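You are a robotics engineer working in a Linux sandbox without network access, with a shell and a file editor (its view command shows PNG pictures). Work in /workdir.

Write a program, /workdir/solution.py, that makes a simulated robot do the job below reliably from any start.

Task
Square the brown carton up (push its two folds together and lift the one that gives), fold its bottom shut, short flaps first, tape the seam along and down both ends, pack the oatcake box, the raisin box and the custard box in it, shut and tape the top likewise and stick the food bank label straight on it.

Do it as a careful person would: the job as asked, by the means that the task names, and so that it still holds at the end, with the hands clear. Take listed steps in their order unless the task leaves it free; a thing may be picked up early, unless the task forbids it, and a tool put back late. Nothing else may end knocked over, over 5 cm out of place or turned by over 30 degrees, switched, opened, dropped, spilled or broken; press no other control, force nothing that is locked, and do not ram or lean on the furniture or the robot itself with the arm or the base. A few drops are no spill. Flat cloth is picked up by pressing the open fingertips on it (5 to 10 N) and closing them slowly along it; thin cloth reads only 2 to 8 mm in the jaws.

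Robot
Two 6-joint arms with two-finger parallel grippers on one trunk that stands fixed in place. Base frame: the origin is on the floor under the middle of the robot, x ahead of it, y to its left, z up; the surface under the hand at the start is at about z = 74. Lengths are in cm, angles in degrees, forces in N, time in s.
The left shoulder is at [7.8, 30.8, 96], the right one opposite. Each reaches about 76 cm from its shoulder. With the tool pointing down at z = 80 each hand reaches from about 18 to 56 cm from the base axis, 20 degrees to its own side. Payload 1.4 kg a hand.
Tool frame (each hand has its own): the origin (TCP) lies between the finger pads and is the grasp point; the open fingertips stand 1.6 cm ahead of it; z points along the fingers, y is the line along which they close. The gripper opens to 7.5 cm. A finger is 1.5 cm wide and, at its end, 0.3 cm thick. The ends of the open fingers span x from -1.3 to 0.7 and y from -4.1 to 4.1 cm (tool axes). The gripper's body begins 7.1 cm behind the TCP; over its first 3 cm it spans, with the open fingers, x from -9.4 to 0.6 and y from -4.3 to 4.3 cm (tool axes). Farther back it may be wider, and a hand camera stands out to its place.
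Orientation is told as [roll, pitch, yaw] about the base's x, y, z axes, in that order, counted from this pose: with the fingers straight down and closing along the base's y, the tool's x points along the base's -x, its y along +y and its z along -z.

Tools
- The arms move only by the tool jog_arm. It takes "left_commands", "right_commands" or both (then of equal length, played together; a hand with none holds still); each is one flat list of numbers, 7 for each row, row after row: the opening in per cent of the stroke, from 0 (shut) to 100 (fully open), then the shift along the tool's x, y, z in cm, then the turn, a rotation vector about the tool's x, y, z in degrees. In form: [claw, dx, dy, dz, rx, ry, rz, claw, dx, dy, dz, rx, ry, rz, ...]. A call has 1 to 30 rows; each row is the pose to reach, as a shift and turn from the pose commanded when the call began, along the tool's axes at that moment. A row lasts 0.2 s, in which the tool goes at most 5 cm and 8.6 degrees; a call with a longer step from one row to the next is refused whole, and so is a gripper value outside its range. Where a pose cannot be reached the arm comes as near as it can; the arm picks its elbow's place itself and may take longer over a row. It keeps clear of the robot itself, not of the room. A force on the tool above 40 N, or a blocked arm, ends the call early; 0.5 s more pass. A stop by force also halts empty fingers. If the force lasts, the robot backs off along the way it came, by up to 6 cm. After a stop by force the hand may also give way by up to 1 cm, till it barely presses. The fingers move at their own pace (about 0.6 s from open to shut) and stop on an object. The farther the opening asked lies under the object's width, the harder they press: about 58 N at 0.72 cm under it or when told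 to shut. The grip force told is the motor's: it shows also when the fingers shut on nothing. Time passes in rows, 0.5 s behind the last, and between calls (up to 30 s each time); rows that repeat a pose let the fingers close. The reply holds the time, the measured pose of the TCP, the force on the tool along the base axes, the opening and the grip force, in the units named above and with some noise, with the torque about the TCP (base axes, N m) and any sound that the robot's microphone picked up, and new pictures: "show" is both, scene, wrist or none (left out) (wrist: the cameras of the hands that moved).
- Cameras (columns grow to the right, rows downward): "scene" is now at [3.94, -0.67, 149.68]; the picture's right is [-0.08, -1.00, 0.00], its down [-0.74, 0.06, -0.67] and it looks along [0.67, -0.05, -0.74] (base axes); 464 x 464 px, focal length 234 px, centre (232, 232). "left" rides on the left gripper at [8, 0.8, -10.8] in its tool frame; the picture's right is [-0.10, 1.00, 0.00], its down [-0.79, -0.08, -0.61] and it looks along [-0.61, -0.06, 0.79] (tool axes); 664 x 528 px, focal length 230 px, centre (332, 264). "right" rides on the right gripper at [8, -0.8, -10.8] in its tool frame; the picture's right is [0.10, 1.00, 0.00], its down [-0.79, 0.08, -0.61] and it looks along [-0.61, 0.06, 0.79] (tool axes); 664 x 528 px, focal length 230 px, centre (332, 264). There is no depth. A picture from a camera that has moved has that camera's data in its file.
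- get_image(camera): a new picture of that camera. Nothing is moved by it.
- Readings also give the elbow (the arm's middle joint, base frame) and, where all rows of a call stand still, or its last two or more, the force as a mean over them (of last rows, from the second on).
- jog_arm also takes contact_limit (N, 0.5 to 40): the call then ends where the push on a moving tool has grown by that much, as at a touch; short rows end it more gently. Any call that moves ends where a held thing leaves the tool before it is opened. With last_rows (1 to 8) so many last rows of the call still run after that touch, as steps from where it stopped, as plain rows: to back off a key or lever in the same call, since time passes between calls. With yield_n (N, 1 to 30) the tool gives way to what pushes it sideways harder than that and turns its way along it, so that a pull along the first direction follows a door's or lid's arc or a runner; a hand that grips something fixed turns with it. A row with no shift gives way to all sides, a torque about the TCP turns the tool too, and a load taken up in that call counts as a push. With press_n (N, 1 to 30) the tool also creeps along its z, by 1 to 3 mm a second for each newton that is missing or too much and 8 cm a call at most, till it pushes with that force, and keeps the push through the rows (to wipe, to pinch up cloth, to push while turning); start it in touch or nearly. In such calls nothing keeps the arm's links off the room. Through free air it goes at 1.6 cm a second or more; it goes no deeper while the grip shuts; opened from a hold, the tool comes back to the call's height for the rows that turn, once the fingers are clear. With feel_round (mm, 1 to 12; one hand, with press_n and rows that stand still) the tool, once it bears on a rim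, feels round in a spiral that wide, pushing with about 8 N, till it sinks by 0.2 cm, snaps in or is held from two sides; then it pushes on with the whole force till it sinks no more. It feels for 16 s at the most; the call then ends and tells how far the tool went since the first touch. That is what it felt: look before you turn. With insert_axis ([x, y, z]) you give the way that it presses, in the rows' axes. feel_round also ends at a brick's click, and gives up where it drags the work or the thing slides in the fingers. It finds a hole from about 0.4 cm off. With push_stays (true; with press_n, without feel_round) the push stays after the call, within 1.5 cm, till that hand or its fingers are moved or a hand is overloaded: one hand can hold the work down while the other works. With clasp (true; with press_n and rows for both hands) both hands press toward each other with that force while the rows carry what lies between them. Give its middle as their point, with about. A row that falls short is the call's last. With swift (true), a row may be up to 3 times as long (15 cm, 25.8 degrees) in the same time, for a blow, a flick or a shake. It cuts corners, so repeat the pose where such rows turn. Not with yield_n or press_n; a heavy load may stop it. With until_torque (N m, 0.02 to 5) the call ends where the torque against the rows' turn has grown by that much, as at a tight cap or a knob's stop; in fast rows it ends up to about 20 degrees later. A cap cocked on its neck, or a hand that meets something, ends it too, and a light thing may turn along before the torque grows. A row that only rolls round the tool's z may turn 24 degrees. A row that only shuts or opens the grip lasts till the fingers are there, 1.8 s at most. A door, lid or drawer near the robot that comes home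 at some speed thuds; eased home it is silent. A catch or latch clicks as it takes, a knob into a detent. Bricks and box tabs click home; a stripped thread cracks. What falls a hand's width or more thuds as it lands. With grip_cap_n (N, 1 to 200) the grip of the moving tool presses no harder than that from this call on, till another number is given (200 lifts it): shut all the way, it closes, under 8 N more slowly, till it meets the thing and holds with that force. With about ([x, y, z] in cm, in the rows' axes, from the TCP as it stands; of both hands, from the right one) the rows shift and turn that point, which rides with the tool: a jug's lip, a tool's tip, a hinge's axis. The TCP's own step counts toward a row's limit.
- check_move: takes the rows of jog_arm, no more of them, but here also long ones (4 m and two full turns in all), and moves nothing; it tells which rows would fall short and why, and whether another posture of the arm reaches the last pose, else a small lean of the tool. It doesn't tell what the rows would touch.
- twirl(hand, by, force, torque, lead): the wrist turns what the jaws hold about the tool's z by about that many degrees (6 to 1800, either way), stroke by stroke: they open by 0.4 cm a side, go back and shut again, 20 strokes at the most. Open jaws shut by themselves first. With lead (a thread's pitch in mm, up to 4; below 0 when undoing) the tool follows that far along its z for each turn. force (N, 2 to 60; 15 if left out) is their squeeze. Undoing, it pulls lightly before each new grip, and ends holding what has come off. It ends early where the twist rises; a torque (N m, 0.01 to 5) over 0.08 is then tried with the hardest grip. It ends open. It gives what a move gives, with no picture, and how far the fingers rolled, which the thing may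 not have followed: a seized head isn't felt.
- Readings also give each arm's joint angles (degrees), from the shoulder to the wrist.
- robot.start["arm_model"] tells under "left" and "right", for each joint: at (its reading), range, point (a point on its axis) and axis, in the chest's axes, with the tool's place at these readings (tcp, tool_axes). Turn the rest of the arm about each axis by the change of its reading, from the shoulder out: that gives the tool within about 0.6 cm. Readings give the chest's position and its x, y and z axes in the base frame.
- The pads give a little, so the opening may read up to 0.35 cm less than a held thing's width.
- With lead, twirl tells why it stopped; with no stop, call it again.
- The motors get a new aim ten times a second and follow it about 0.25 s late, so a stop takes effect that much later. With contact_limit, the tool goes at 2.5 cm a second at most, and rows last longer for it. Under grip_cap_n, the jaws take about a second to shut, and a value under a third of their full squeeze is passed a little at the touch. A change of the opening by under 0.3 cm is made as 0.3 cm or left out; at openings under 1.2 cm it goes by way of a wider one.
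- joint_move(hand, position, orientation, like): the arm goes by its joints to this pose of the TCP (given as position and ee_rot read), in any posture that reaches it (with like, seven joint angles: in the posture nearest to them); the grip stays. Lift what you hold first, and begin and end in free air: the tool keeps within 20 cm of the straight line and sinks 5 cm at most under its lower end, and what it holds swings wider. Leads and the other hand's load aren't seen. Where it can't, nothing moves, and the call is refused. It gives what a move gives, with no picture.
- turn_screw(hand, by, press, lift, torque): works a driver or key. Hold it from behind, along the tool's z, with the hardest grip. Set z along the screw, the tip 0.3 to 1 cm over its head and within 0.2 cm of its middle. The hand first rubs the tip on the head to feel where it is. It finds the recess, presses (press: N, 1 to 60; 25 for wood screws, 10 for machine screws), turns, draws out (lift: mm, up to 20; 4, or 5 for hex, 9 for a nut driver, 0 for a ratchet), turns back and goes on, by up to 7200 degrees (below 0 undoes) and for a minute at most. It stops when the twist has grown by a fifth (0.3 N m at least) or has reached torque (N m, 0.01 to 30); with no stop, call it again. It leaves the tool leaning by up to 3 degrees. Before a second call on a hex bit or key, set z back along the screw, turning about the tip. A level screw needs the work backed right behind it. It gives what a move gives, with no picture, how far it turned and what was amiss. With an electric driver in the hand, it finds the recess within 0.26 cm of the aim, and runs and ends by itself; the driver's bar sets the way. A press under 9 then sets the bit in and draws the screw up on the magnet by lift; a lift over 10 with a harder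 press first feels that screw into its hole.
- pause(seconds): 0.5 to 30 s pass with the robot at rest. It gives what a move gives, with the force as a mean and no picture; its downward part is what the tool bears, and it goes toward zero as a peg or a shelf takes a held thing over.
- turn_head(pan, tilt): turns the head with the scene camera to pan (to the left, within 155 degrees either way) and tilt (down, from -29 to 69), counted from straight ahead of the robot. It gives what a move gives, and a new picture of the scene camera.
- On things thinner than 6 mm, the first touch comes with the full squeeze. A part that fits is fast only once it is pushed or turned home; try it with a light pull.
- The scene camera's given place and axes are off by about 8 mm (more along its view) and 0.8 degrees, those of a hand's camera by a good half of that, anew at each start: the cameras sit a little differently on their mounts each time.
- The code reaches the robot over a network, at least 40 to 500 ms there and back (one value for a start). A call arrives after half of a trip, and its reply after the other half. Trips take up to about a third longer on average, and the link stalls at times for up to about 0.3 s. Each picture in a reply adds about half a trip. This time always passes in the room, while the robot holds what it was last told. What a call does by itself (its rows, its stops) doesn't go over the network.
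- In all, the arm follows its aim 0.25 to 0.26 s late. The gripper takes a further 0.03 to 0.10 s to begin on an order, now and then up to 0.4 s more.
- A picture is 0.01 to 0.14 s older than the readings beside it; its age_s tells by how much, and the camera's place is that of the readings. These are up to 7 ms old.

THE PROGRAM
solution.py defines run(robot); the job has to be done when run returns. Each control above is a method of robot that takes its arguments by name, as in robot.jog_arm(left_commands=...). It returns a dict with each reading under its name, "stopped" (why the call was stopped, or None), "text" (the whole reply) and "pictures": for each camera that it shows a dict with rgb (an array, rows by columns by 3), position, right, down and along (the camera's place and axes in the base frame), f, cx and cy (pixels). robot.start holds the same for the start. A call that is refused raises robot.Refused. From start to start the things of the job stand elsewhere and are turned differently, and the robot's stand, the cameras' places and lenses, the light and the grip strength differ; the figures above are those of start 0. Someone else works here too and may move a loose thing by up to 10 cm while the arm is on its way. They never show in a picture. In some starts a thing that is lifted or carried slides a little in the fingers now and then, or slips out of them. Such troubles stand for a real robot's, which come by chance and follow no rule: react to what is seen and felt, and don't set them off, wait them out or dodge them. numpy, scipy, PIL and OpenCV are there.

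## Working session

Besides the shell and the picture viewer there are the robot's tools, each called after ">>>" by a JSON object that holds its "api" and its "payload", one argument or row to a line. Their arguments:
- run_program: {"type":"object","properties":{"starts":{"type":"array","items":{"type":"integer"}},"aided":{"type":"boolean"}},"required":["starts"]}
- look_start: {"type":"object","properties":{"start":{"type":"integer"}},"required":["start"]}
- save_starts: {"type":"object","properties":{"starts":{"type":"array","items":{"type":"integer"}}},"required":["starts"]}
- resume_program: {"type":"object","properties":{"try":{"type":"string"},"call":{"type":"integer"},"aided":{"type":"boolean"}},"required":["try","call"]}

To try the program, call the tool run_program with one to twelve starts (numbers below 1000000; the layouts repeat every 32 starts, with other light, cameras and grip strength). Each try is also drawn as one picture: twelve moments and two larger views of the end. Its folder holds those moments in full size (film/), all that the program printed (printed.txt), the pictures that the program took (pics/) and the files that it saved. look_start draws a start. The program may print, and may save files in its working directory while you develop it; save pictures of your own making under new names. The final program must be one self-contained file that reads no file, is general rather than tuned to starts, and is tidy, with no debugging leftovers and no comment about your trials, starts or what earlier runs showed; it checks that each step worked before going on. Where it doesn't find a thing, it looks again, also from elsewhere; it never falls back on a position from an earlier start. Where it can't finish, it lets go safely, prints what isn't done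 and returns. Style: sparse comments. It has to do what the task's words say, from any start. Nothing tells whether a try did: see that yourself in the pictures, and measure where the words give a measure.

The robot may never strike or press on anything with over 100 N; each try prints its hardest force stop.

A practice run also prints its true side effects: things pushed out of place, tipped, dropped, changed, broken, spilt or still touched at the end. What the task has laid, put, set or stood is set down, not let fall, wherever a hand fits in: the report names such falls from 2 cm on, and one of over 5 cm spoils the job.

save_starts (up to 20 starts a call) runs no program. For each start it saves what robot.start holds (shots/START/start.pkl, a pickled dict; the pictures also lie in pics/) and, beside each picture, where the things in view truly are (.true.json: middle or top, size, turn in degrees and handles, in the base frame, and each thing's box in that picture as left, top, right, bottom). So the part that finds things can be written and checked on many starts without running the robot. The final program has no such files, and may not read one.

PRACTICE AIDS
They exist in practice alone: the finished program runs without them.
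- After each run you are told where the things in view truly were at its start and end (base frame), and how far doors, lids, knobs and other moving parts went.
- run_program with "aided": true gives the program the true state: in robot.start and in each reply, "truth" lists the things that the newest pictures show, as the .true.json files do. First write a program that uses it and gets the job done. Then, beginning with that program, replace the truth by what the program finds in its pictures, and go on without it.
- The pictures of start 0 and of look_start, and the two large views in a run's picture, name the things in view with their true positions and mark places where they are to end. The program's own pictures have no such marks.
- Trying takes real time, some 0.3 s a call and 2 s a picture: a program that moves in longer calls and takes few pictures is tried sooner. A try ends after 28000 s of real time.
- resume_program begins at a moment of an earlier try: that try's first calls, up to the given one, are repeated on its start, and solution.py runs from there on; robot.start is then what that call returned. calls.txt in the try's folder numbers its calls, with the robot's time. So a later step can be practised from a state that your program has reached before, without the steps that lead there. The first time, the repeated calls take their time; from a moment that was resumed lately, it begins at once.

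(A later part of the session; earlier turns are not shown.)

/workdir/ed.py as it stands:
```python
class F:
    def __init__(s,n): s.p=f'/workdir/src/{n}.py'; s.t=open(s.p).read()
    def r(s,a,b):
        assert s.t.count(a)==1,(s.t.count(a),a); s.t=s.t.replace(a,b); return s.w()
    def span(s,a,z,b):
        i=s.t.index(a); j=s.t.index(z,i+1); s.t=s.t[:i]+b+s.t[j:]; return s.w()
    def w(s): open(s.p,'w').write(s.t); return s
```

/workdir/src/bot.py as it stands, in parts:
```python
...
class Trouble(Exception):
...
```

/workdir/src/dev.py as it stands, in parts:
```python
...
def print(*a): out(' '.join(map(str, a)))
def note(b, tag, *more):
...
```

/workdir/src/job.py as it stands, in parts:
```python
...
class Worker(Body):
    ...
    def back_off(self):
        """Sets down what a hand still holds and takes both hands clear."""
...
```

```bash
cd /workdir && python3 - <<'E'
from ed import F
F('job').r("""            except Trouble as trouble:
                print(f'{step.__name__}: {trouble}')
                self.back_off()
                if not left:
                    raise
""","""            except (Trouble, self.robot.Refused, ValueError, IndexError, cv2.error) as trouble:
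                note(self, 'error', __import__('traceback').format_exc() if not isinstance(trouble, Trouble) else '')
                print(f'{step.__name__}: {trouble}')
                self.back_off()
                if not left:
                    raise Trouble(trouble) from None
""")
E
sed -n '/    def confirm_gun/,$p' src/job.py
```

```text
    def confirm_gun(self, gun):
        return self.unmoved('tape gun', gun, self.peer('right').gun(Block(gun.at(6), 0, (36, 36, 6))), 2.5)

    def swivel_gun(self, to):
        """Slides and turns the gun on the table toward a place, as far as the wrist allows."""
        def within_reach(t, turn):
            return all(swivel_aim(blend(gun, to, k, 360), turn).joints('right')[1] > 2 for k in np.linspace(0, t, 9))

        gun = self.things['gun']
        share, turn = next((way for way in product((1, 0.75, 0.5, 0.25), (0, 180)) if within_reach(*way)), (0, 0))
        if not share:
            raise Trouble('the tape gun is out of reach')
        way = [blend(gun, to, t, 360) for t in np.linspace(0, share, 5)]
        self.travel(right=swivel_aim(gun, turn, 8, 100))
        self.confirm_gun(gun)
        self.go(right=swivel_aim(gun, turn), step=2)
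        self.go(right=swivel_aim(gun, turn, 0, 0), hold=3, grip_cap_n=200)
        if not 1.5 < self.right.width < 3.6:
            raise Trouble('missed the tape gun')
        self.go(right=[swivel_aim(place, turn, 0.5) for place in way] + [swivel_aim(way[-1], turn)], step=1, turn=3)
        self.go(right=swivel_aim(way[-1], turn, 0, 100), hold=2)
        self.go(right=swivel_aim(way[-1], turn, 8))
        self.things['gun'] = way[-1]
        self.survey()

    def gun_slack(self, gun):
        return self.slack('right', [gun_aim(gun, up) for up in (0, 8)], 'gun')

    def gun_station(self, gun):
        """The nearest place for the gun where the hand can take it the way it tapes with."""
        places = [Gun(gun.foot + (x, y, 0), yaw) for x, y, yaw in product(range(-10, 7, 2), range(-10, 11, 2), range(20, 61, 5))]
        others = self.blocks('gun')[1:] + [Block(self.spot.foot, 0, (40, 54, 10))]
        for place in sorted(places, key=lambda g: norm(g.at(9.5) - gun.at(9.5)) + abs(g.yaw - gun.yaw) / 6):
            if place.at(-9)[0] > self.edge and self.gun_slack(place) > 3.5 and min(b.gap(place.rim()) for b in others) > 2:
                return place
        raise Trouble('no place to take the tape gun from')

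    def grip_gun(self, gun, width):
        self.go(right=self.right.aim.but(grip=0), hold=4, grip_cap_n=200)
        note(self, 'gun', self.right.width)
        if abs(self.right.width - width) > 1.1:
            raise Trouble('missed the tape gun')
        aim, rim = self.right.aim, gun.rim()
        del self.things['gun']
        self.right.held = np.column_stack([(rim[:, :3] - aim.p) @ aim.R, rim[:, 3]])
        self.right.load = 4.5, (gun.at(10.3, 0, 2.1) - aim.p) @ aim.R

    def lay_gun(self, place, aim, *away):
        self.travel(right=aim.but(Z * 8), step=3, turn=6)
        note(self, 'gundown', 'red tape gun', self.right.p, self.right.width)
        self.go(right=[aim.but(Z * 3), aim.but(Z * 0.5)], step=1.2)
        self.right.held = self.right.load = self.put_down = None
        self.move(right=aim.but(Z * 0.2), step=1)
        self.move(right=aim.but(Z * 0.2, grip=away[0].grip), hold=3)
        self.things['gun'] = place
        self.go(right=away, step=1.5)

    def fetch_gun(self, gun):
        """Brings a fallen gun a step on: from its wrong side onto its edge, from there onto its right side, and then back."""
        def carried(aim, place):
            turn = place.axes @ gun.axes.T
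            down = Aim(place.hub + turn @ (aim.p - gun.hub), turn @ aim.R, TCP, grip=0)
            return [down] + [down.but(Z * up - down.R[:, 2] * 4.5, grip=100) for up in (0, 8)]

        def rating(aim, place):
            room = min(place.rim()[:, 0].min() - self.edge - 5, *(b.gap(place.rim()) - 3 for b in self.blocks('gun')[1:]))
            room = min(room, self.slack('right', carried(aim, place), 'gun'), 0.5 if place.lie[0] == 180 else 3)
            return room + reach[aim] - norm(place.hub - self.gun_home.at(6)) / 20

        roll = gun.lie[0]
        goals = {0: [(40, (0, 0))], 90: [(65, (24, gun.lie[1]))], 180: [(-115, (267, 51)), (55, (180, 0))]}[roll]
        reach = {aim: min(self.slack('right', [aim], 'gun'), 1) for aim in (fallen_aim(gun, turn) for turn in (0, 180))}
        places = [Tumbled((x, y, TABLE), yaw + by, lie) for (yaw, lie), x, y, by in product(goals, range(38, 60, 3), range(-52, -33, 4), (0, -15, 15))]
        aim, place = max(product(reach, places), key=lambda way: rating(*way))
        note(self, 'fetch', gun.lie, gun.foot, gun.yaw, gun.fit, 'red tape gun', place.foot, place.yaw, rating(aim, place))
        above = eased('right', aim.but(Z * 7))
        self.travel(right=above)
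        self.go(right=eased('right', aim.but(Z * 4.5)))
        self.steady('right')
        self.go(right=aim, step=1)
        self.grip_gun(gun, 5.4 if roll == 90 else 2.5)
        self.put_down = lambda: self.lay_gun(place, *carried(aim, place))
        self.go(right=above.but(grip=0), step=2)
        self.put_down()
        self.fallen = roll > 0
        self.survey()

    def ready_gun(self):
        self.survey()
        self.gun_home = self.gun_home or self.things['gun']
        for _ in range(8):
            gun = self.things['gun']
            if self.fallen:
                self.fetch_gun(gun)
            elif self.gun_slack(gun) < 1:
                self.swivel_gun(self.gun_station(gun))
            else:
                return
        raise Trouble('the tape gun does not come to lie within reach')

    def stow_gun(self):
        """Leaves the gun as it was found."""
        for _ in range(3):
            self.survey()
            gun, home = self.things['gun'], self.gun_home
            if norm(gun.at(9.5) - home.at(9.5)) < 3 and abs(wrap(gun.yaw - home.yaw)) < 15:
                return
            self.swivel_gun(home)
        raise Trouble('the tape gun is not back in its place')

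    def take_gun(self):
        gun = self.things['gun']
        self.travel(right=gun_aim(gun, 8))
        self.go(right=gun_aim(gun, 3.5))
        seen = self.confirm_gun(gun)
        self.go(right=gun_aim(seen, 3))
        self.steady('right')
        self.go(right=gun_aim(seen), step=1.2)
        place = seen if self.gun_slack(gun) > 2 else self.gun_station(gun)
        self.grip_gun(seen, 2.5)
        self.put_down = lambda: self.lay_gun(place, gun_aim(place, 0, 0), gun_aim(place, 8))
        self.go(right=gun_aim(seen, 8, 0), step=2)
        note(self, 'gunup', 'red tape gun', self.right.p)

    def run_tape(self, carton):
        """Lays tape up the right end wall and along the seam to just past its middle."""
        def aim(y, *more):
            aside = np.interp(y, (1 - LONG, 2.5 - LONG, 3), A(0.1, 0.3, 0.46) * askew - (0.4, 0.45, 0.6))  # pressed on, the gun straightens
            return roller_aim(carton, self.hinge, roller, y, *more).but(carton.W @ X * aside)

        def roll(y, z, fy=0, fz=0, **options):
            self.go(hold_aim(carton, self.hinge, 0.4, 15, 0.6 * fy), aim(y, z, fy, fz), step=0.7, **options)
            at = carton.W.T @ (self.right.point(roller) - carton.at(z=self.hinge))
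            note(self, 'roll', round(y, 1), round(z, 1), fy, fz, at)
            return at[1:]

        roller, askew, low, off = GUN_GRIP.T @ (ROLLER - HANDLE), 0, max(-6.5, 5 - self.hinge), -LONG - 5
        beside = aim(off - 4, 6 - self.hinge).but(X * max(self.edge + 15 - carton.foot[0], 0))
        self.travel(right=beside.but(R=rotv(Y * 15) @ beside.R), step=3, turn=6)
        self.go(right=aim(off, 4.2), step=2.5)
        self.steady('right')
        seen = self.peer('left').roller(carton, self.hinge, off)
        note(self, 'roller', seen is not None and seen - self.right.point(roller))
        if seen is None:
            raise Trouble('the tape gun sits askew in the hand')
        roller, askew = self.right.R.T @ (seen - self.right.p), (seen - self.right.point(roller)) @ carton.W @ X
        self.go(right=aim(off + 0.7, low), step=2)
        self.steady('right')
        self.right.way_out = [aim(off, 0), aim(off - 1, 5)]
        for y in np.arange(off + 3, off + 9, 0.8):
            wall = roll(y, low, hold=1)[0]
            if y - wall > 1.3:
                break
        else:
            raise Trouble('the roller did not meet the wall')
        pressed = min(roll(wall, low, 6.5)[0], wall + 1)
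        roll(pressed, low, 6.5)
        roll(pressed, -1, 6.5)
        for z in np.arange(-0.2, 4.5, 0.6):
            y, top = roll(wall, z, 2.5)
            if y > wall + 1.8:
                break
        else:
            raise Trouble('the roller did not get over the edge')
        top = min(top, 1.6)
        roll(wall + 2.8, top + 0.5)
        self.steady('right', within=0.3)
        roll(wall + 2.8, top - 0.3, 0, -2)
        for y in (2.6, 2.4):
            top = roll(wall + y, top - 0.3, 0, -7.5)[1] + 0.2
        if top < -0.7:
            raise Trouble('the roller slipped off the edge')
        self.right.way_out = []
        roll(wall + 14.4, top, 0.9, -7.5)
        self.go(right=[aim(wall + 14.4, top), aim(wall + 13, top + 4), aim(wall + 4, top + 6)], step=1.2)

    def tape_end(self, second):
        self.ready_gun()
        carton = self.position(taped_end=second)
        self.hold(carton)
        self.take_gun()
        self.run_tape(carton)
        self.put_down()
        self.go([hold_aim(carton, self.hinge, 0.4), hold_aim(carton, self.hinge, 5)], step=1.2)
        self.travel(REST['left'], inspect_aim(carton, self.hinge))
        down, before = self.peer('right').tape_down(carton, self.hinge), self.form
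        carton = self.find_carton(standing(self.hinge), before)
        along = min(self.sight.taped(carton, self.hinge + 0.3, side) for side in (-1, 1)[:1 + second])
        note(self, 'taped', along, down)
        if along < 0.9 or down < 3:
            self.expect(carton, before)
            raise Trouble('the tape does not cover the seam and the end')
        self.expect(carton, standing(self.hinge))

    # ------------------------------------------------------------ packing

    def put_in(self, name):
        options = pack_grasps(name)
        for _ in range(4):
            carton = self.position()
            if self.grasps(name, options):
                break
            if not self.park(name):
                self.draw(name)
        else:
            raise Trouble(f'no hold on the {name}')
        aims = pack_way(carton, BOXES[name], len(self.packed))
        self.lift_box(name, self.grasps(name, options)[0])
        self.travel(aims[0], step=3)
        self.steady('left')
        self.confirm_carton()
        for i, aim in enumerate(aims[1:]):
            self.left.way_out = aims[i::-1]
            self.go(aim, step=1.2)
            note(self, 'pack', name)
            short = self.left.p[2] - aim.p[2]
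            if short > 3:
                raise Trouble(f'the {name} does not go in')
        if len(self.packed) == 1 and short > 1.2:  # a finger stands on the first box: edge that one aside
            self.go([aims[-1].but(carton.W @ A(x, 0, short + z)) for x, z in ((0, 0), (-1.8, 0), (-1.8, 0.8), (0, 0.8))] + aims[-1:], step=0.8)
            note(self, 'pack', name, 'aside')
        self.release(1)
        self.leave('left')
        note(self, 'pack', name)

    def inside(self, name):
        carton = self.things['carton']
        self.travel(pack_way(carton, BOXES[name], len(self.packed))[0])
        return bool(self.peer('left').patches(name, Block(carton.foot, carton.yaw, (15, 22, 8)), 8, 2))

    def pack(self, name):
        if name in self.things or not self.inside(name):  # a box that slipped may have landed inside
            self.put_in(name)
            if not self.inside(name):
                raise Trouble(f'the {name} is not in the carton')
        self.packed.append(name)

    # ------------------------------------------------------------ label

    def take_label(self):
        """Pinches the end that overhangs the feeder and peels the label off; returns the hand and its tilt."""
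        def rating(hand, tilt):
            way = [label_aim(label, hand, *at, 50, tilt) for at in ((-3, 2), (1.4, -0.7), (2.3, 0.7), (-2, 12))]
            return min(self.slack(hand, way, 'feeder'), 2.5) - tilt / 50

        self.find_label(True)
        label = self.label
        hand, tilt = max(product(HANDS, (48, 55, 62, 68)), key=lambda way: rating(*way) - (way[1] < 55))
        self.travel(**{hand: label_aim(label, hand, -3, 2, 50, tilt)})
        label = self.unmoved('label', label, self.peer(hand).label_again(label, self.arm[hand].R), 2.5)
        self.one(hand, label_aim(label, hand, -1.2, 0.9, 50, tilt))
        self.steady(hand)
        self.one(hand, label_aim(label, hand, 1.4, -0.7, 50, tilt), step=1)
        self.arm[hand].loose = True
        self.one(hand, label_aim(label, hand, 1.8, -0.1, 12, tilt), hold=2)
        self.one(hand, label_aim(label, hand, 2.3, 0.7, 0, tilt), hold=5, grip_cap_n=15)
        note(self, 'pinch', hand, tilt, 'food bank label')
        self.one(hand, [label_aim(label, hand, 1.7, 4, 0, tilt), label_aim(label, hand, -2, 12, 0, tilt)], step=1.5)
        self.arm[hand].held = np.array([[0, 0, 4, 4], [0, 1.5 * SIDE[hand], 8.5, 4]])
        return hand, tilt

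    def stick_label(self):
        limit = self.things['feeder'].corners()[:, 0].min() - 21
        carton = self.position(Block((max(min(39, limit), self.edge + 9, 33), -1, TABLE), 0, LABEL))
        hand, tilt = self.holder = self.holder or self.take_label()
        other, s = HANDS[hand == 'left'], SIDE[hand]
        hover, place = (Block(carton.at(x, s * y, UPRIGHT + 0.2), carton.yaw, LABEL) for x, y in ((-2.5, 5), (2.6, 0)))
        self.travel(**{hand: stick_aim(hover, hand, tilt, -3, 11)})
        self.steady(hand)
        self.confirm_carton()
        end = Block(hover.at(0, -5.5 * s, 3), hover.yaw, LABEL)
        seen = self.sight.label_end(end, s)
        note(self, 'over', 'food bank label', carton.yaw, seen and seen.foot - end.foot, seen and seen.yaw)
        self.arm[hand].held = self.holder = None
        if seen is None:
            self.arm[hand].loose = False
            raise Trouble('the label is not in the hand')
        self.one(hand, stick_aim(place, hand, tilt, -3, 10.5))
        self.steady(hand)
        self.one(hand, [stick_aim(place, hand, tilt, -9.7 * (1 - cos(a)), 0.7 + 9.7 * sin(a)) for a in (48, 36, 24, 12, 0)], step=0.8)
        note(self, 'laid', 'food bank label')
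        self.travel(**{other: rub_aim(place, other, 0, 4, 5)})
        self.one(other, [rub_aim(place, other, 0, *more) for more in ((3.8, 0), (3.8, 0, 6), (3.8, 1), (0.3, 1.5), (0.3, 0), (0.3, 0, 9))], step=1)
        self.one(hand, stick_aim(place, hand, tilt, 0.3, 1.2, 20), hold=3)
        self.one(hand, [stick_aim(place, hand, tilt, 4.5, 1.2, 20), stick_aim(place, hand, tilt, 12, 6, 20)], step=0.8)
        self.arm[hand].loose = False
        self.one(other, [rub_aim(place, other, 0, 0.3, up) for up in (0, 1.5, 6)], step=1.5)

    def smooth_label(self):
        """Presses the label down all over, and checks that it lies straight."""
        carton = self.position()
        label = self.sight.stuck_label(carton, Block(carton.at(z=UPRIGHT + 0.2), carton.yaw, LABEL))
        note(self, 'done', 'food bank label', carton.yaw, label and label.foot - carton.foot, label and label.yaw)
        if label is None or abs(wrap(label.yaw - carton.yaw, 180)) > 8:
            raise Trouble('the label does not lie straight on the top')
        self.travel(rub_aim(label, 'left', 0, -3.8, 4))
        self.confirm_carton()
        for y, x in product((-3.8, 0, 3.8), (-2.2, 2.2)):
            self.go([rub_aim(label, 'left', x, y, *more) for more in ((1.5,), (0,), (0, 6), (0,), (1.5,))], step=1.5)
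        self.go(self.left.aim.but(Z * 4))

    def plan(self):
        def shut(end):
            return [(f'fold the {end} short flaps', self.fold_short), (f'fold the {end} long flaps', self.fold_long),
                    (f'tape one end of the {end}', self.tape_end, False), (f'tape the other end of the {end}', self.tape_end, True)]

        return [('find the things', self.begin), ('clear the table', self.clear_table), ('make room', self.make_room),
                ('square the carton up', self.square_up), ('stand it on end', self.stand_up, UPTURNED, TUBE_FORM), *shut('bottom'),
                ('tip it over', self.topple), ('stand it upright', self.stand_up, UPRIGHT, LYING_FORM),
                *((f'pack the {name}', self.pack, name) for name in BOXES), *shut('top'),
                ('stick the label on', self.stick_label), ('press the label down', self.smooth_label), ('put the tape gun back', self.stow_gun)]
```

```bash
cd /workdir && cp -r src src_bak154 && python3 mk.py tries=6
```

```text
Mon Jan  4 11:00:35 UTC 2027
undefined: set()
```

>>> {"api": "run_program", "payload": {
  "starts": [90,113,65,67,70,71,75,76,79,80,83,85],
  "aided": true
}}

```text
start 90: the program ran to its end; ended at 1486 s after 747 calls; force stops 0; side effects: none; picture: runs/154_start90/film.png
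truly, at the start (base frame, cm): brown carton middle [53.4, -18.8, 74.2], turned -93.0 degrees; oatcake box middle [40.5, 10.0, 76.0], turned -100.0 degrees; brown carton inside top [48.9, -18.6, 81.8], turned -93.0 degrees; raisin box middle [50.5, 3.6, 75.8], turned 97.0 degrees; custard box middle [62.3, 10.8, 76.1], turned 155.0 degrees; food bank label middle [71.4, -15.1, 81.5], turned -88.0 degrees; brown carton back bottom flap middle [43.7, -33.4, 75.1], turned to 0.0 degrees (shut 90.0, open 0.0); brown carton front bottom flap middle [44.5, -18.4, 74.2], turned to 0.0 degrees (shut 90.0, open 0.0); brown carton left bottom flap middle [45.1, -14.9, 74.8], turned to 0.0 degrees (shut 90.0, open 0.0); brown carton back wall middle [52.6, -33.8, 75.1], turned to 178.0 degrees (shut 90.0, open 0.0); brown carton left wall middle [53.5, -15.3, 74.8], turned to 2.0 degrees (shut 90.0, open 0.0); brown carton back top flap middle [61.5, -34.3, 75.1], turned to 0.0 degrees (shut 90.0, open 0.0); brown carton front top flap middle [62.2, -19.3, 74.2], turned to 0.0 degrees (shut 90.0, open 0.0); brown carton left top flap middle [62.0, -15.8, 74.8], turned to 0.0 degrees (shut 90.0, open 0.0)
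truly, at the end (base frame, cm): brown carton middle [48.9, -0.1, 79.2], turned -87.0 degrees; food bank label middle [43.7, 0.8, 84.5], turned 5.0 degrees
truly, parts that move: brown carton back bottom flap turns from 90 (shut) to 0 (open) degrees: 0 at the start, -2.6 to 90.5 on the way, 90 at the end; brown carton front bottom flap turns from 90 (shut) to 0 (open) degrees: 0 at the start, -1.8 to 90.5 on the way, 90 at the end; brown carton left bottom flap turns from 90 (shut) to 0 (open) degrees: 0 at the start, 0 to 159.8 on the way, 89.7 at the end; brown carton back wall turns from 90 (shut) to 0 (open) degrees: 178 at the start, 45 to 178 on the way, 92.1 at the end; brown carton left wall turns from 90 (shut) to 0 (open) degrees: 2 at the start, 2 to 135 on the way, 87.9 at the end; brown carton back top flap turns from 90 (shut) to 0 (open) degrees: 0 at the start, -1.7 to 90.3 on the way, 90.1 at the end; brown carton front top flap turns from 90 (shut) to 0 (open) degrees: 0 at the start, -1.9 to 90.3 on the way, 90.3 at the end; brown carton left top flap turns from 90 (shut) to 0 (open) degrees: 0 at the start, 0 to 96.9 on the way, 90 at the end
  ! t751 stopped in row 3 (left hand): the held thing left the tool; the commanded pose is now the measured one
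pack: an arm was stopped
END stow 1480.5

start 113: the program ran to its end; ended at 1375 s after 793 calls; force stops 0; side effects: none; picture: runs/154_start113/film.png
truly, at the start (base frame, cm): oatcake box middle [25.5, 7.2, 76.0], turned -102.0 degrees; brown carton inside top [28.1, -13.1, 81.8], turned -89.0 degrees; raisin box middle [37.7, 6.2, 75.8], turned -94.0 degrees; custard box middle [53.7, 10.7, 76.1], turned 171.0 degrees; food bank label middle [54.4, -7.9, 81.5], turned -88.0 degrees; brown carton back wall middle [32.8, -28.0, 75.1], turned to 178.0 degrees (shut 90.0, open 0.0); brown carton back top flap middle [41.7, -27.8, 75.1], turned to 0.0 degrees (shut 90.0, open 0.0); brown carton back bottom flap middle [24.0, -28.1, 75.1], turned to 0.0 degrees (shut 90.0, open 0.0); brown carton left wall middle [32.5, -9.5, 74.8], turned to 2.0 degrees (shut 90.0, open 0.0); brown carton front top flap middle [41.5, -12.8, 74.2], turned to 0.0 degrees (shut 90.0, open 0.0); brown carton front bottom flap middle [23.7, -13.1, 74.2], turned to 0.0 degrees (shut 90.0, open 0.0); brown carton left top flap middle [41.0, -9.3, 74.8], turned to 0.0 degrees (shut 90.0, open 0.0); brown carton left bottom flap middle [24.0, -9.6, 74.8], turned to 0.0 degrees (shut 90.0, open 0.0); label feeder middle [57.0, -7.8, 77.7], turned -88.0 degrees; red tape gun middle [42.3, -56.1, 76.9], turned 12.0 degrees
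truly, at the end (base frame, cm): brown carton middle [45.1, 0.9, 79.2], turned -89.0 degrees; food bank label middle [40.6, 1.4, 84.5], turned 5.0 degrees; red tape gun middle [42.2, -57.4, 76.9], turned 10.0 degrees
truly, parts that move: brown carton back wall turns from 90 (shut) to 0 (open) degrees: 178 at the start, 45 to 178 on the way, 92.6 at the end; brown carton back top flap turns from 90 (shut) to 0 (open) degrees: 0 at the start, -4 to 90.4 on the way, 90 at the end; brown carton back bottom flap turns from 90 (shut) to 0 (open) degrees: 0 at the start, -6 to 90.5 on the way, 90 at the end; brown carton left wall turns from 90 (shut) to 0 (open) degrees: 2 at the start, 2 to 135 on the way, 87.4 at the end; brown carton front top flap turns from 90 (shut) to 0 (open) degrees: 0 at the start, -1.5 to 90.3 on the way, 90.1 at the end; brown carton front bottom flap turns from 90 (shut) to 0 (open) degrees: 0 at the start, -0.1 to 90.5 on the way, 90 at the end; brown carton left top flap turns from 90 (shut) to 0 (open) degrees: 0 at the start, 0 to 96.8 on the way, 89.8 at the end; brown carton left bottom flap turns from 90 (shut) to 0 (open) degrees: 0 at the start, 0 to 161.5 on the way, 89.7 at the end
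clear_table: the custard box has moved
stick_label: the carton has moved
END stow 1371.8

start 65: the program ran to its end; ended at 1369 s after 761 calls; force stops 0; side effects: none; picture: runs/154_start65/film.png
truly, at the start (base frame, cm): brown carton middle [52.0, -22.5, 74.2], turned -90.0 degrees; oatcake box middle [39.8, 3.3, 76.0], turned 114.0 degrees; brown carton inside top [47.5, -22.5, 81.8], turned -90.0 degrees; raisin box middle [51.0, 0.0, 75.8], turned -94.0 degrees; custard box middle [62.3, -0.7, 76.1], turned -52.0 degrees; food bank label middle [74.0, -10.0, 81.5], turned -90.0 degrees; brown carton left bottom flap middle [43.5, -19.0, 74.8], turned to 0.0 degrees (shut 90.0, open 0.0); brown carton front bottom flap middle [43.1, -22.5, 74.2], turned to 0.0 degrees (shut 90.0, open 0.0); brown carton back bottom flap middle [43.1, -37.5, 75.1], turned to 0.0 degrees (shut 90.0, open 0.0); brown carton left wall middle [52.0, -19.0, 74.8], turned to 2.0 degrees (shut 90.0, open 0.0); brown carton back wall middle [52.0, -37.5, 75.1], turned to 178.0 degrees (shut 90.0, open 0.0); brown carton left top flap middle [60.5, -19.0, 74.8], turned to 0.0 degrees (shut 90.0, open 0.0); brown carton front top flap middle [60.9, -22.5, 74.2], turned to 0.0 degrees (shut 90.0, open 0.0); brown carton back top flap middle [60.9, -37.5, 75.1], turned to 0.0 degrees (shut 90.0, open 0.0)
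truly, at the end (base frame, cm): brown carton middle [49.3, -0.6, 79.2], turned -91.0 degrees; food bank label middle [43.3, -0.8, 84.5], turned 0.0 degrees
truly, parts that move: brown carton left bottom flap turns from 90 (shut) to 0 (open) degrees: 0 at the start, 0 to 162 on the way, 89.7 at the end; brown carton front bottom flap turns from 90 (shut) to 0 (open) degrees: 0 at the start, -1.8 to 90.5 on the way, 90 at the end; brown carton back bottom flap turns from 90 (shut) to 0 (open) degrees: 0 at the start, -5 to 90.5 on the way, 90 at the end; brown carton left wall turns from 90 (shut) to 0 (open) degrees: 2 at the start, 2 to 135 on the way, 87.9 at the end; brown carton back wall turns from 90 (shut) to 0 (open) degrees: 178 at the start, 45 to 178 on the way, 92.1 at the end; brown carton left top flap turns from 90 (shut) to 0 (open) degrees: 0 at the start, 0 to 96.9 on the way, 90 at the end; brown carton front top flap turns from 90 (shut) to 0 (open) degrees: 0 at the start, -1.3 to 90.3 on the way, 90.3 at the end; brown carton back top flap turns from 90 (shut) to 0 (open) degrees: 0 at the start, -2 to 90.3 on the way, 90.1 at the end
  ! t1117 stopped in row 5 (right hand): the held thing left the tool; the commanded pose is now the measured one
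tape_end: an arm was stopped
END stow 1365.0

start 67: the program ran to its end; ended at 1571 s after 889 calls; force stops 0; side effects: none; picture: runs/154_start67/film.png
truly, at the start (base frame, cm): brown carton middle [47.0, -7.5, 74.2], turned -90.0 degrees; oatcake box middle [34.4, 17.0, 76.0], turned 64.0 degrees; brown carton inside top [42.5, -7.5, 81.8], turned -90.0 degrees; raisin box middle [47.7, 17.2, 75.8], turned 84.0 degrees; custard box middle [58.7, 15.9, 76.1], turned -134.0 degrees; food bank label middle [69.0, 5.0, 81.5], turned -90.0 degrees; brown carton back bottom flap middle [38.1, -22.5, 75.1], turned to 0.0 degrees (shut 90.0, open 0.0); brown carton front bottom flap middle [38.1, -7.5, 74.2], turned to 0.0 degrees (shut 90.0, open 0.0); brown carton back wall middle [47.0, -22.5, 75.1], turned to 178.0 degrees (shut 90.0, open 0.0); brown carton left bottom flap middle [38.5, -4.0, 74.8], turned to 0.0 degrees (shut 90.0, open 0.0); brown carton left wall middle [47.0, -4.0, 74.8], turned to 2.0 degrees (shut 90.0, open 0.0); brown carton back top flap middle [55.9, -22.5, 75.1], turned to 0.0 degrees (shut 90.0, open 0.0); brown carton front top flap middle [55.9, -7.5, 74.2], turned to 0.0 degrees (shut 90.0, open 0.0); brown carton left top flap middle [55.5, -4.0, 74.8], turned to 0.0 degrees (shut 90.0, open 0.0); red tape gun middle [53.4, -44.6, 76.9], turned 10.0 degrees
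truly, at the end (base frame, cm): brown carton middle [46.3, -0.5, 79.2], turned -87.0 degrees; food bank label middle [40.4, -1.1, 84.6], turned -175.0 degrees
truly, parts that move: brown carton back bottom flap turns from 90 (shut) to 0 (open) degrees: 0 at the start, -3.6 to 90.5 on the way, 90 at the end; brown carton front bottom flap turns from 90 (shut) to 0 (open) degrees: 0 at the start, -2.7 to 90.5 on the way, 90 at the end; brown carton back wall turns from 90 (shut) to 0 (open) degrees: 178 at the start, 45 to 178 on the way, 91.1 at the end; brown carton left bottom flap turns from 90 (shut) to 0 (open) degrees: 0 at the start, 0 to 156.1 on the way, 89.7 at the end; brown carton left wall turns from 90 (shut) to 0 (open) degrees: 2 at the start, 2 to 135 on the way, 88.9 at the end; brown carton back top flap turns from 90 (shut) to 0 (open) degrees: 0 at the start, -3 to 90.3 on the way, 89 at the end; brown carton front top flap turns from 90 (shut) to 0 (open) degrees: 0 at the start, -3.3 to 90.3 on the way, 90 at the end; brown carton left top flap turns from 90 (shut) to 0 (open) degrees: 0 at the start, -0.1 to 97.3 on the way, 89.7 at the end
square_up: the carton is not square
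square_up: the carton is not square
pack: the custard box does not go in
pack: the custard box does not go in
pack: the custard box does not go in
pack: the custard box does not go in
pack: the custard box does not go in
END stow 1567.2

start 70: the program ran to its end; ended at 1497 s after 757 calls; force stops 0; side effects: none; picture: runs/154_start70/film.png
truly, at the start (base frame, cm): brown carton middle [47.0, -2.5, 74.2], turned -90.0 degrees; oatcake box middle [35.4, 25.5, 76.0], turned -80.0 degrees; brown carton inside top [42.5, -2.5, 81.8], turned -90.0 degrees; raisin box middle [46.4, 18.4, 75.8], turned 4.0 degrees; custard box middle [53.7, 29.6, 76.1], turned -5.0 degrees; food bank label middle [69.0, 10.0, 81.5], turned -90.0 degrees; brown carton back bottom flap middle [38.1, -17.5, 75.1], turned to 0.0 degrees (shut 90.0, open 0.0); brown carton front bottom flap middle [38.1, -2.5, 74.2], turned to 0.0 degrees (shut 90.0, open 0.0); brown carton left bottom flap middle [38.5, 1.0, 74.8], turned to 0.0 degrees (shut 90.0, open 0.0); brown carton back wall middle [47.0, -17.5, 75.1], turned to 178.0 degrees (shut 90.0, open 0.0); brown carton left wall middle [47.0, 1.0, 74.8], turned to 2.0 degrees (shut 90.0, open 0.0); brown carton back top flap middle [55.9, -17.5, 75.1], turned to 0.0 degrees (shut 90.0, open 0.0); brown carton front top flap middle [55.9, -2.5, 74.2], turned to 0.0 degrees (shut 90.0, open 0.0); brown carton left top flap middle [55.5, 1.0, 74.8], turned to 0.0 degrees (shut 90.0, open 0.0); red tape gun middle [53.4, -39.6, 76.9], turned 10.0 degrees; label feeder middle [71.6, 10.0, 77.7], turned -90.0 degrees
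truly, at the end (base frame, cm): food bank label middle [41.3, 1.8, 84.5], turned 180.0 degrees
truly, parts that move: brown carton back bottom flap turns from 90 (shut) to 0 (open) degrees: 0 at the start, -9.6 to 90.5 on the way, 90 at the end; brown carton front bottom flap turns from 90 (shut) to 0 (open) degrees: 0 at the start, -1.8 to 90.5 on the way, 90 at the end; brown carton left bottom flap turns from 90 (shut) to 0 (open) degrees: 0 at the start, 0 to 159.2 on the way, 89.7 at the end; brown carton back wall turns from 90 (shut) to 0 (open) degrees: 178 at the start, 45 to 178 on the way, 92.6 at the end; brown carton left wall turns from 90 (shut) to 0 (open) degrees: 2 at the start, 2 to 135 on the way, 87.4 at the end; brown carton back top flap turns from 90 (shut) to 0 (open) degrees: 0 at the start, -5.7 to 90.4 on the way, 90 at the end; brown carton front top flap turns from 90 (shut) to 0 (open) degrees: 0 at the start, -1.9 to 90.3 on the way, 90.3 at the end; brown carton left top flap turns from 90 (shut) to 0 (open) degrees: 0 at the start, 0 to 96.6 on the way, 90 at the end
  ! t502 right hand out of reach, approached as far as the arm can: row 1 (row 1: the arm can't take that pose from this posture; short by 0.0 cm and 3.0 degrees)
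  ! t1402 stopped in row 5 (left hand): the held thing left the tool; the commanded pose is now the measured one
END stow 1491.5

start 71: the program ran to its end; ended at 1234 s after 708 calls; force stops 0; side effects: none; picture: runs/154_start71/film.png
truly, at the start (base frame, cm): brown carton middle [43.9, -6.9, 74.2], turned -69.0 degrees; oatcake box middle [40.2, 14.3, 76.0], turned -96.0 degrees; brown carton inside top [39.8, -8.5, 81.8], turned -69.0 degrees; raisin box middle [49.7, 12.5, 75.8], turned -80.0 degrees; custard box middle [57.1, 25.8, 76.1], turned -90.0 degrees; food bank label middle [71.8, 12.7, 81.5], turned -94.0 degrees; brown carton left bottom flap middle [34.7, -6.6, 74.8], turned to 0.0 degrees (shut 90.0, open 0.0); brown carton front bottom flap middle [35.6, -10.0, 74.2], turned to 0.0 degrees (shut 90.0, open 0.0); brown carton back bottom flap middle [40.9, -24.1, 75.1], turned to 0.0 degrees (shut 90.0, open 0.0); brown carton left wall middle [42.7, -3.6, 74.8], turned to 2.0 degrees (shut 90.0, open 0.0); brown carton back wall middle [49.2, -20.9, 75.1], turned to 178.0 degrees (shut 90.0, open 0.0); brown carton left top flap middle [50.6, -0.6, 74.8], turned to 0.0 degrees (shut 90.0, open 0.0); brown carton front top flap middle [52.2, -3.8, 74.2], turned to 0.0 degrees (shut 90.0, open 0.0); brown carton back top flap middle [57.5, -17.8, 75.1], turned to 0.0 degrees (shut 90.0, open 0.0)
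truly, at the end (base frame, cm): food bank label middle [43.7, -0.9, 84.5], turned -176.0 degrees
truly, parts that move: brown carton left bottom flap turns from 90 (shut) to 0 (open) degrees: 0 at the start, 0 to 159.5 on the way, 89.7 at the end; brown carton front bottom flap turns from 90 (shut) to 0 (open) degrees: 0 at the start, -2.8 to 90.5 on the way, 90 at the end; brown carton back bottom flap turns from 90 (shut) to 0 (open) degrees: 0 at the start, -9.7 to 90.5 on the way, 90 at the end; brown carton left wall turns from 90 (shut) to 0 (open) degrees: 2 at the start, 2 to 135 on the way, 87.4 at the end; brown carton back wall turns from 90 (shut) to 0 (open) degrees: 178 at the start, 45 to 178 on the way, 92.6 at the end; brown carton left top flap turns from 90 (shut) to 0 (open) degrees: 0 at the start, 0 to 96.8 on the way, 90 at the end; brown carton front top flap turns from 90 (shut) to 0 (open) degrees: 0 at the start, -1.3 to 90.3 on the way, 90.3 at the end; brown carton back top flap turns from 90 (shut) to 0 (open) degrees: 0 at the start, -7.9 to 90.3 on the way, 90.1 at the end
clear_table: the custard box has moved
  ! t1152 stopped in row 5 (left hand): the held thing left the tool; the commanded pose is now the measured one
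END stow 1230.5

start 75: the program ran to its end; ended at 1539 s after 767 calls; force stops 0; side effects: none; picture: runs/154_start75/film.png
truly, at the start (base frame, cm): brown carton middle [45.6, -14.8, 74.2], turned -91.0 degrees; oatcake box middle [36.1, 19.6, 76.0], turned -100.0 degrees; brown carton inside top [41.1, -14.7, 81.8], turned -91.0 degrees; raisin box middle [49.0, 6.6, 75.8], turned 25.0 degrees; custard box middle [47.8, 21.0, 76.1], turned -47.0 degrees; food bank label middle [70.5, 0.0, 81.5], turned -110.0 degrees; brown carton left bottom flap middle [37.1, -11.1, 74.8], turned to 0.0 degrees (shut 90.0, open 0.0); brown carton front bottom flap middle [36.7, -14.6, 74.2], turned to 0.0 degrees (shut 90.0, open 0.0); brown carton left wall middle [45.6, -11.3, 74.8], turned to 2.0 degrees (shut 90.0, open 0.0); brown carton back bottom flap middle [36.4, -29.6, 75.1], turned to 0.0 degrees (shut 90.0, open 0.0); brown carton back wall middle [45.3, -29.8, 75.1], turned to 178.0 degrees (shut 90.0, open 0.0); brown carton left top flap middle [54.1, -11.4, 74.8], turned to 0.0 degrees (shut 90.0, open 0.0); brown carton front top flap middle [54.4, -14.9, 74.2], turned to 0.0 degrees (shut 90.0, open 0.0); brown carton back top flap middle [54.2, -29.9, 75.1], turned to 0.0 degrees (shut 90.0, open 0.0); red tape gun middle [49.3, -52.4, 76.9], turned 6.0 degrees; label feeder middle [72.9, -0.8, 77.7], turned -110.0 degrees
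truly, at the end (base frame, cm): food bank label middle [41.3, -0.9, 84.5], turned -175.0 degrees; red tape gun middle [48.8, -52.3, 76.9], turned 9.0 degrees
truly, parts that move: brown carton left bottom flap turns from 90 (shut) to 0 (open) degrees: 0 at the start, 0 to 161.1 on the way, 89.7 at the end; brown carton front bottom flap turns from 90 (shut) to 0 (open) degrees: 0 at the start, -1.7 to 90.5 on the way, 90 at the end; brown carton left wall turns from 90 (shut) to 0 (open) degrees: 2 at the start, 2 to 135 on the way, 87.5 at the end; brown carton back bottom flap turns from 90 (shut) to 0 (open) degrees: 0 at the start, -4.6 to 90.5 on the way, 90 at the end; brown carton back wall turns from 90 (shut) to 0 (open) degrees: 178 at the start, 45 to 178 on the way, 92.5 at the end; brown carton left top flap turns from 90 (shut) to 0 (open) degrees: 0 at the start, 0 to 96.8 on the way, 89.7 at the end; brown carton front top flap turns from 90 (shut) to 0 (open) degrees: 0 at the start, -1.3 to 90.3 on the way, 90 at the end; brown carton back top flap turns from 90 (shut) to 0 (open) degrees: 0 at the start, -2.2 to 90.3 on the way, 90 at the end
  ! t26 stopped in row 5 (left hand): the held thing left the tool; the commanded pose is now the measured one
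clear_table: an arm was stopped on its way
  ! t618 stopped in row 5 (right hand): the held thing left the tool; the commanded pose is now the measured one
tape_end: an arm was stopped
  ! t832 stopped in row 3 (left hand): the held thing left the tool; the commanded pose is now the measured one
pack: an arm was stopped
END stow 1533.2

start 76: the program ran to its end; ended at 1489 s after 730 calls; force stops 0; side effects: none; picture: runs/154_start76/film.png
truly, at the start (base frame, cm): brown carton middle [42.0, -17.5, 74.2], turned -90.0 degrees; oatcake box middle [30.9, 6.3, 76.0], turned -97.0 degrees; brown carton inside top [37.5, -17.5, 81.8], turned -90.0 degrees; raisin box middle [39.3, 7.3, 75.8], turned -88.0 degrees; custard box middle [48.8, 7.8, 76.1], turned -112.0 degrees; food bank label middle [64.0, -5.0, 81.5], turned -90.0 degrees; brown carton left bottom flap middle [33.5, -14.0, 74.8], turned to 0.0 degrees (shut 90.0, open 0.0); brown carton front bottom flap middle [33.1, -17.5, 74.2], turned to 0.0 degrees (shut 90.0, open 0.0); brown carton left wall middle [42.0, -14.0, 74.8], turned to 2.0 degrees (shut 90.0, open 0.0); brown carton back bottom flap middle [33.1, -32.5, 75.1], turned to 0.0 degrees (shut 90.0, open 0.0); brown carton back wall middle [42.0, -32.5, 75.1], turned to 178.0 degrees (shut 90.0, open 0.0); brown carton left top flap middle [50.5, -14.0, 74.8], turned to 0.0 degrees (shut 90.0, open 0.0); brown carton front top flap middle [50.9, -17.5, 74.2], turned to 0.0 degrees (shut 90.0, open 0.0); brown carton back top flap middle [50.9, -32.5, 75.1], turned to 0.0 degrees (shut 90.0, open 0.0)
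truly, at the end (base frame, cm): brown carton middle [46.9, -0.8, 79.2], turned -89.0 degrees; food bank label middle [41.4, -1.6, 84.5], turned -180.0 degrees; red tape gun middle [48.1, -53.7, 76.9], turned 12.0 degrees
truly, parts that move: brown carton left bottom flap turns from 90 (shut) to 0 (open) degrees: 0 at the start, 0 to 162.4 on the way, 89.7 at the end; brown carton front bottom flap turns from 90 (shut) to 0 (open) degrees: 0 at the start, -2.8 to 90.6 on the way, 90 at the end; brown carton left wall turns from 90 (shut) to 0 (open) degrees: 2 at the start, 2 to 135 on the way, 88 at the end; brown carton back bottom flap turns from 90 (shut) to 0 (open) degrees: 0 at the start, -8 to 90.6 on the way, 90 at the end; brown carton back wall turns from 90 (shut) to 0 (open) degrees: 178 at the start, 45 to 178 on the way, 92 at the end; brown carton left top flap turns from 90 (shut) to 0 (open) degrees: 0 at the start, -1.5 to 96.8 on the way, 90 at the end; brown carton front top flap turns from 90 (shut) to 0 (open) degrees: 0 at the start, -1.8 to 90.3 on the way, 90.1 at the end; brown carton back top flap turns from 90 (shut) to 0 (open) degrees: 0 at the start, -6.3 to 90.3 on the way, 90.2 at the end
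  ! t1144 right hand out of reach, approached as far as the arm can: row 1 (row 1: the arm can't take that pose from this posture; short by 0.0 cm and 3.0 degrees)
  ! t1349 right hand out of reach, approached as far as the arm can: row 1 (row 1: the arm can't take that pose from this posture; short by 0.0 cm and 3.0 degrees)
END stow 1483.2

start 79: the program ran to its end; ended at 1362 s after 788 calls; force stops 0; side effects: none; picture: runs/154_start79/film.png
truly, at the start (base frame, cm): brown carton middle [48.8, -5.4, 74.2], turned -80.0 degrees; oatcake box middle [42.2, 23.4, 76.0], turned 94.0 degrees; brown carton inside top [44.4, -6.1, 81.8], turned -80.0 degrees; raisin box middle [56.1, 13.6, 75.8], turned -126.0 degrees; custard box middle [60.0, 26.1, 76.1], turned -169.0 degrees; food bank label middle [76.7, 13.3, 81.5], turned -120.0 degrees; brown carton left bottom flap middle [39.8, -3.4, 74.8], turned to 0.0 degrees (shut 90.0, open 0.0); brown carton front bottom flap middle [40.0, -6.9, 74.2], turned to 0.0 degrees (shut 90.0, open 0.0); brown carton back bottom flap middle [42.7, -21.7, 75.1], turned to 0.0 degrees (shut 90.0, open 0.0); brown carton left wall middle [48.2, -1.9, 74.8], turned to 2.0 degrees (shut 90.0, open 0.0); brown carton back wall middle [51.4, -20.1, 75.1], turned to 178.0 degrees (shut 90.0, open 0.0); brown carton left top flap middle [56.5, -0.4, 74.8], turned to 0.0 degrees (shut 90.0, open 0.0); brown carton front top flap middle [57.5, -3.8, 74.2], turned to 0.0 degrees (shut 90.0, open 0.0); brown carton back top flap middle [60.2, -18.5, 75.1], turned to 0.0 degrees (shut 90.0, open 0.0)
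truly, at the end (base frame, cm): food bank label middle [43.3, -0.8, 84.6], turned -177.0 degrees
truly, parts that move: brown carton left bottom flap turns from 90 (shut) to 0 (open) degrees: 0 at the start, 0 to 160.4 on the way, 89.7 at the end; brown carton front bottom flap turns from 90 (shut) to 0 (open) degrees: 0 at the start, -1.9 to 90.5 on the way, 90 at the end; brown carton back bottom flap turns from 90 (shut) to 0 (open) degrees: 0 at the start, -1.7 to 90.4 on the way, 90 at the end; brown carton left wall turns from 90 (shut) to 0 (open) degrees: 2 at the start, 2 to 135 on the way, 87.4 at the end; brown carton back wall turns from 90 (shut) to 0 (open) degrees: 178 at the start, 45 to 178 on the way, 92.6 at the end; brown carton left top flap turns from 90 (shut) to 0 (open) degrees: 0 at the start, 0 to 96.8 on the way, 89.9 at the end; brown carton front top flap turns from 90 (shut) to 0 (open) degrees: 0 at the start, -0.3 to 90.3 on the way, 90.2 at the end; brown carton back top flap turns from 90 (shut) to 0 (open) degrees: 0 at the start, -1.1 to 90.3 on the way, 89.6 at the end
  ! t332 stopped in row 5 (right hand): the held thing left the tool; the commanded pose is now the measured one
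tape_end: an arm was stopped
  ! t1109 heard: thud
  ! t1109 stopped in row 6 (right hand): the held thing left the tool; the commanded pose is now the measured one
tape_end: an arm was stopped
END stow 1358.9

start 80: the program ran to its end; ended at 1354 s after 772 calls; force stops 0; side effects: none; picture: runs/154_start80/film.png
truly, at the start (base frame, cm): oatcake box middle [44.0, 20.1, 76.0], turned -78.0 degrees; brown carton inside top [47.7, -8.8, 81.8], turned -93.0 degrees; raisin box middle [47.1, 8.3, 75.8], turned -179.0 degrees; custard box middle [62.5, 21.2, 76.1], turned 148.0 degrees; food bank label middle [70.4, -1.5, 81.5], turned -93.0 degrees; brown carton front bottom flap middle [43.3, -8.6, 74.2], turned to 0.0 degrees (shut 90.0, open 0.0); brown carton left bottom flap middle [43.9, -5.1, 74.8], turned to 0.0 degrees (shut 90.0, open 0.0); brown carton back bottom flap middle [42.6, -23.6, 75.1], turned to 0.0 degrees (shut 90.0, open 0.0); brown carton left wall middle [52.4, -5.5, 74.8], turned to 2.0 degrees (shut 90.0, open 0.0); brown carton back wall middle [51.5, -24.0, 75.1], turned to 178.0 degrees (shut 90.0, open 0.0); brown carton left top flap middle [60.8, -5.9, 74.8], turned to 0.0 degrees (shut 90.0, open 0.0); brown carton front top flap middle [61.1, -9.5, 74.2], turned to 0.0 degrees (shut 90.0, open 0.0); brown carton back top flap middle [60.4, -24.4, 75.1], turned to 0.0 degrees (shut 90.0, open 0.0)
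truly, at the end (base frame, cm): brown carton middle [49.6, -0.3, 79.2], turned -89.0 degrees; food bank label middle [44.8, 0.1, 84.5], turned -176.0 degrees; red tape gun middle [52.5, -48.5, 76.9], turned -3.0 degrees
truly, parts that move: brown carton front bottom flap turns from 90 (shut) to 0 (open) degrees: 0 at the start, -1.9 to 90.5 on the way, 90 at the end; brown carton left bottom flap turns from 90 (shut) to 0 (open) degrees: 0 at the start, 0 to 163.3 on the way, 89.7 at the end; brown carton back bottom flap turns from 90 (shut) to 0 (open) degrees: 0 at the start, -9.1 to 90.5 on the way, 90 at the end; brown carton left wall turns from 90 (shut) to 0 (open) degrees: 2 at the start, 2 to 135 on the way, 87.4 at the end; brown carton back wall turns from 90 (shut) to 0 (open) degrees: 178 at the start, 45 to 178 on the way, 92.6 at the end; brown carton left top flap turns from 90 (shut) to 0 (open) degrees: 0 at the start, 0 to 96.6 on the way, 89.9 at the end; brown carton front top flap turns from 90 (shut) to 0 (open) degrees: 0 at the start, -0.8 to 90.3 on the way, 90.2 at the end; brown carton back top flap turns from 90 (shut) to 0 (open) degrees: 0 at the start, -5.1 to 90.3 on the way, 90 at the end
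clear_table: the oatcake box has moved
  ! t1234 right hand out of reach, approached as far as the arm can: row 1 (row 1: the arm can't take that pose from this posture; short by 0.0 cm and 3.0 degrees)
END stow 1350.3

start 83: the program ran to its end; ended at 1497 s after 674 calls; force stops 0; side effects: none; picture: runs/154_start83/film.png
truly, at the start (base frame, cm): oatcake box middle [30.3, 15.9, 76.0], turned -30.0 degrees; brown carton inside top [32.7, -10.4, 81.8], turned -59.0 degrees; raisin box middle [42.1, 22.5, 75.8], turned -84.0 degrees; custard box middle [54.0, 16.6, 76.1], turned -84.0 degrees; food bank label middle [67.9, 6.6, 81.5], turned -65.0 degrees; brown carton left bottom flap middle [27.4, -9.5, 74.8], turned to 0.0 degrees (shut 90.0, open 0.0); brown carton left wall middle [34.7, -5.1, 74.8], turned to 2.0 degrees (shut 90.0, open 0.0); brown carton front bottom flap middle [28.9, -12.7, 74.2], turned to 0.0 degrees (shut 90.0, open 0.0); brown carton left top flap middle [42.0, -0.7, 74.8], turned to 0.0 degrees (shut 90.0, open 0.0); brown carton front top flap middle [44.1, -3.6, 74.2], turned to 0.0 degrees (shut 90.0, open 0.0); brown carton back bottom flap middle [36.6, -25.5, 75.1], turned to 0.0 degrees (shut 90.0, open 0.0); brown carton back wall middle [44.2, -21.0, 75.1], turned to 178.0 degrees (shut 90.0, open 0.0); brown carton back top flap middle [51.8, -16.4, 75.1], turned to 0.0 degrees (shut 90.0, open 0.0); red tape gun middle [47.8, -44.8, 76.9], turned 30.0 degrees
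truly, at the end (base frame, cm): brown carton middle [46.8, -0.6, 79.2], turned -89.0 degrees; food bank label middle [41.4, -0.8, 84.5], turned 2.0 degrees; red tape gun middle [47.1, -44.9, 76.9], turned 25.0 degrees
truly, parts that move: brown carton left bottom flap turns from 90 (shut) to 0 (open) degrees: 0 at the start, 0 to 161.9 on the way, 89.7 at the end; brown carton left wall turns from 90 (shut) to 0 (open) degrees: 2 at the start, 2 to 135 on the way, 87.5 at the end; brown carton front bottom flap turns from 90 (shut) to 0 (open) degrees: 0 at the start, -2.2 to 90.5 on the way, 90 at the end; brown carton left top flap turns from 90 (shut) to 0 (open) degrees: 0 at the start, 0 to 96.8 on the way, 89.7 at the end; brown carton front top flap turns from 90 (shut) to 0 (open) degrees: 0 at the start, -0.9 to 90.3 on the way, 90 at the end; brown carton back bottom flap turns from 90 (shut) to 0 (open) degrees: 0 at the start, -6 to 90.5 on the way, 90 at the end; brown carton back wall turns from 90 (shut) to 0 (open) degrees: 178 at the start, 45 to 178 on the way, 92.5 at the end; brown carton back top flap turns from 90 (shut) to 0 (open) degrees: 0 at the start, -3.6 to 90.3 on the way, 89.8 at the end
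END stow 1492.1

start 85: the program ran to its end; ended at 1663 s after 951 calls; force stops 0; side effects: none; picture: runs/154_start85/film.png
truly, at the start (base frame, cm): brown carton middle [45.4, -4.2, 74.2], turned -64.0 degrees; oatcake box middle [40.3, 24.4, 76.0], turned 80.0 degrees; brown carton inside top [41.4, -6.2, 81.8], turned -64.0 degrees; raisin box middle [49.9, 17.3, 75.8], turned -104.0 degrees; custard box middle [58.7, 22.5, 76.1], turned -95.0 degrees; food bank label middle [71.2, 16.1, 81.5], turned -119.0 degrees; brown carton left bottom flap middle [36.2, -4.8, 74.8], turned to 0.0 degrees (shut 90.0, open 0.0); brown carton front bottom flap middle [37.4, -8.1, 74.2], turned to 0.0 degrees (shut 90.0, open 0.0); brown carton left wall middle [43.9, -1.1, 74.8], turned to 2.0 degrees (shut 90.0, open 0.0); brown carton back bottom flap middle [43.9, -21.6, 75.1], turned to 0.0 degrees (shut 90.0, open 0.0); brown carton left top flap middle [51.5, 2.6, 74.8], turned to 0.0 degrees (shut 90.0, open 0.0); brown carton back wall middle [51.9, -17.8, 75.1], turned to 178.0 degrees (shut 90.0, open 0.0); brown carton front top flap middle [53.4, -0.4, 74.2], turned to 0.0 degrees (shut 90.0, open 0.0); brown carton back top flap middle [59.9, -13.9, 75.1], turned to 0.0 degrees (shut 90.0, open 0.0); label feeder middle [73.5, 14.9, 77.7], turned -119.0 degrees
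truly, at the end (base frame, cm): food bank label middle [43.2, -0.3, 84.5], turned -171.0 degrees; red tape gun middle [51.7, -43.3, 76.9], turned 17.0 degrees
truly, parts that move: brown carton left bottom flap turns from 90 (shut) to 0 (open) degrees: 0 at the start, 0 to 159.5 on the way, 89.7 at the end; brown carton front bottom flap turns from 90 (shut) to 0 (open) degrees: 0 at the start, -1.9 to 90.5 on the way, 90 at the end; brown carton left wall turns from 90 (shut) to 0 (open) degrees: 2 at the start, 2 to 135 on the way, 87.4 at the end; brown carton back bottom flap turns from 90 (shut) to 0 (open) degrees: 0 at the start, -7.4 to 90.5 on the way, 90 at the end; brown carton left top flap turns from 90 (shut) to 0 (open) degrees: 0 at the start, 0 to 96.7 on the way, 90 at the end; brown carton back wall turns from 90 (shut) to 0 (open) degrees: 178 at the start, 45 to 178 on the way, 92.6 at the end; brown carton front top flap turns from 90 (shut) to 0 (open) degrees: 0 at the start, -1.3 to 90.3 on the way, 90.3 at the end; brown carton back top flap turns from 90 (shut) to 0 (open) degrees: 0 at the start, -5.2 to 90.3 on the way, 90.1 at the end
  ! t508 heard: thud
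  ! t508 stopped in row 21 (right hand): the held thing left the tool; the commanded pose is now the measured one
tape_end: an arm was stopped on its way
  ! t578 heard: thud
  ! t578 stopped in row 6 (right hand): the held thing left the tool; the commanded pose is now the measured one
tape_end: an arm was stopped
  ! t632 stopped in row 4 (right hand): the held thing left the tool; the commanded pose is now the measured one
tape_end: an arm was stopped
  ! t762 heard: thud
  ! t762 stopped in row 22 (right hand): the held thing left the tool; the commanded pose is now the measured one
tape_end: an arm was stopped on its way
  ! t867 heard: thud
  ! t867 stopped in row 30 (right hand): the held thing left the tool; the commanded pose is now the measured one
tape_end: an arm was stopped on its way
  ! t898 right hand out of reach, approached as far as the arm can: row 1 (row 1: the arm can't take that pose from this posture; short by 0.0 cm and 3.0 degrees)
END stow 1659.2
```

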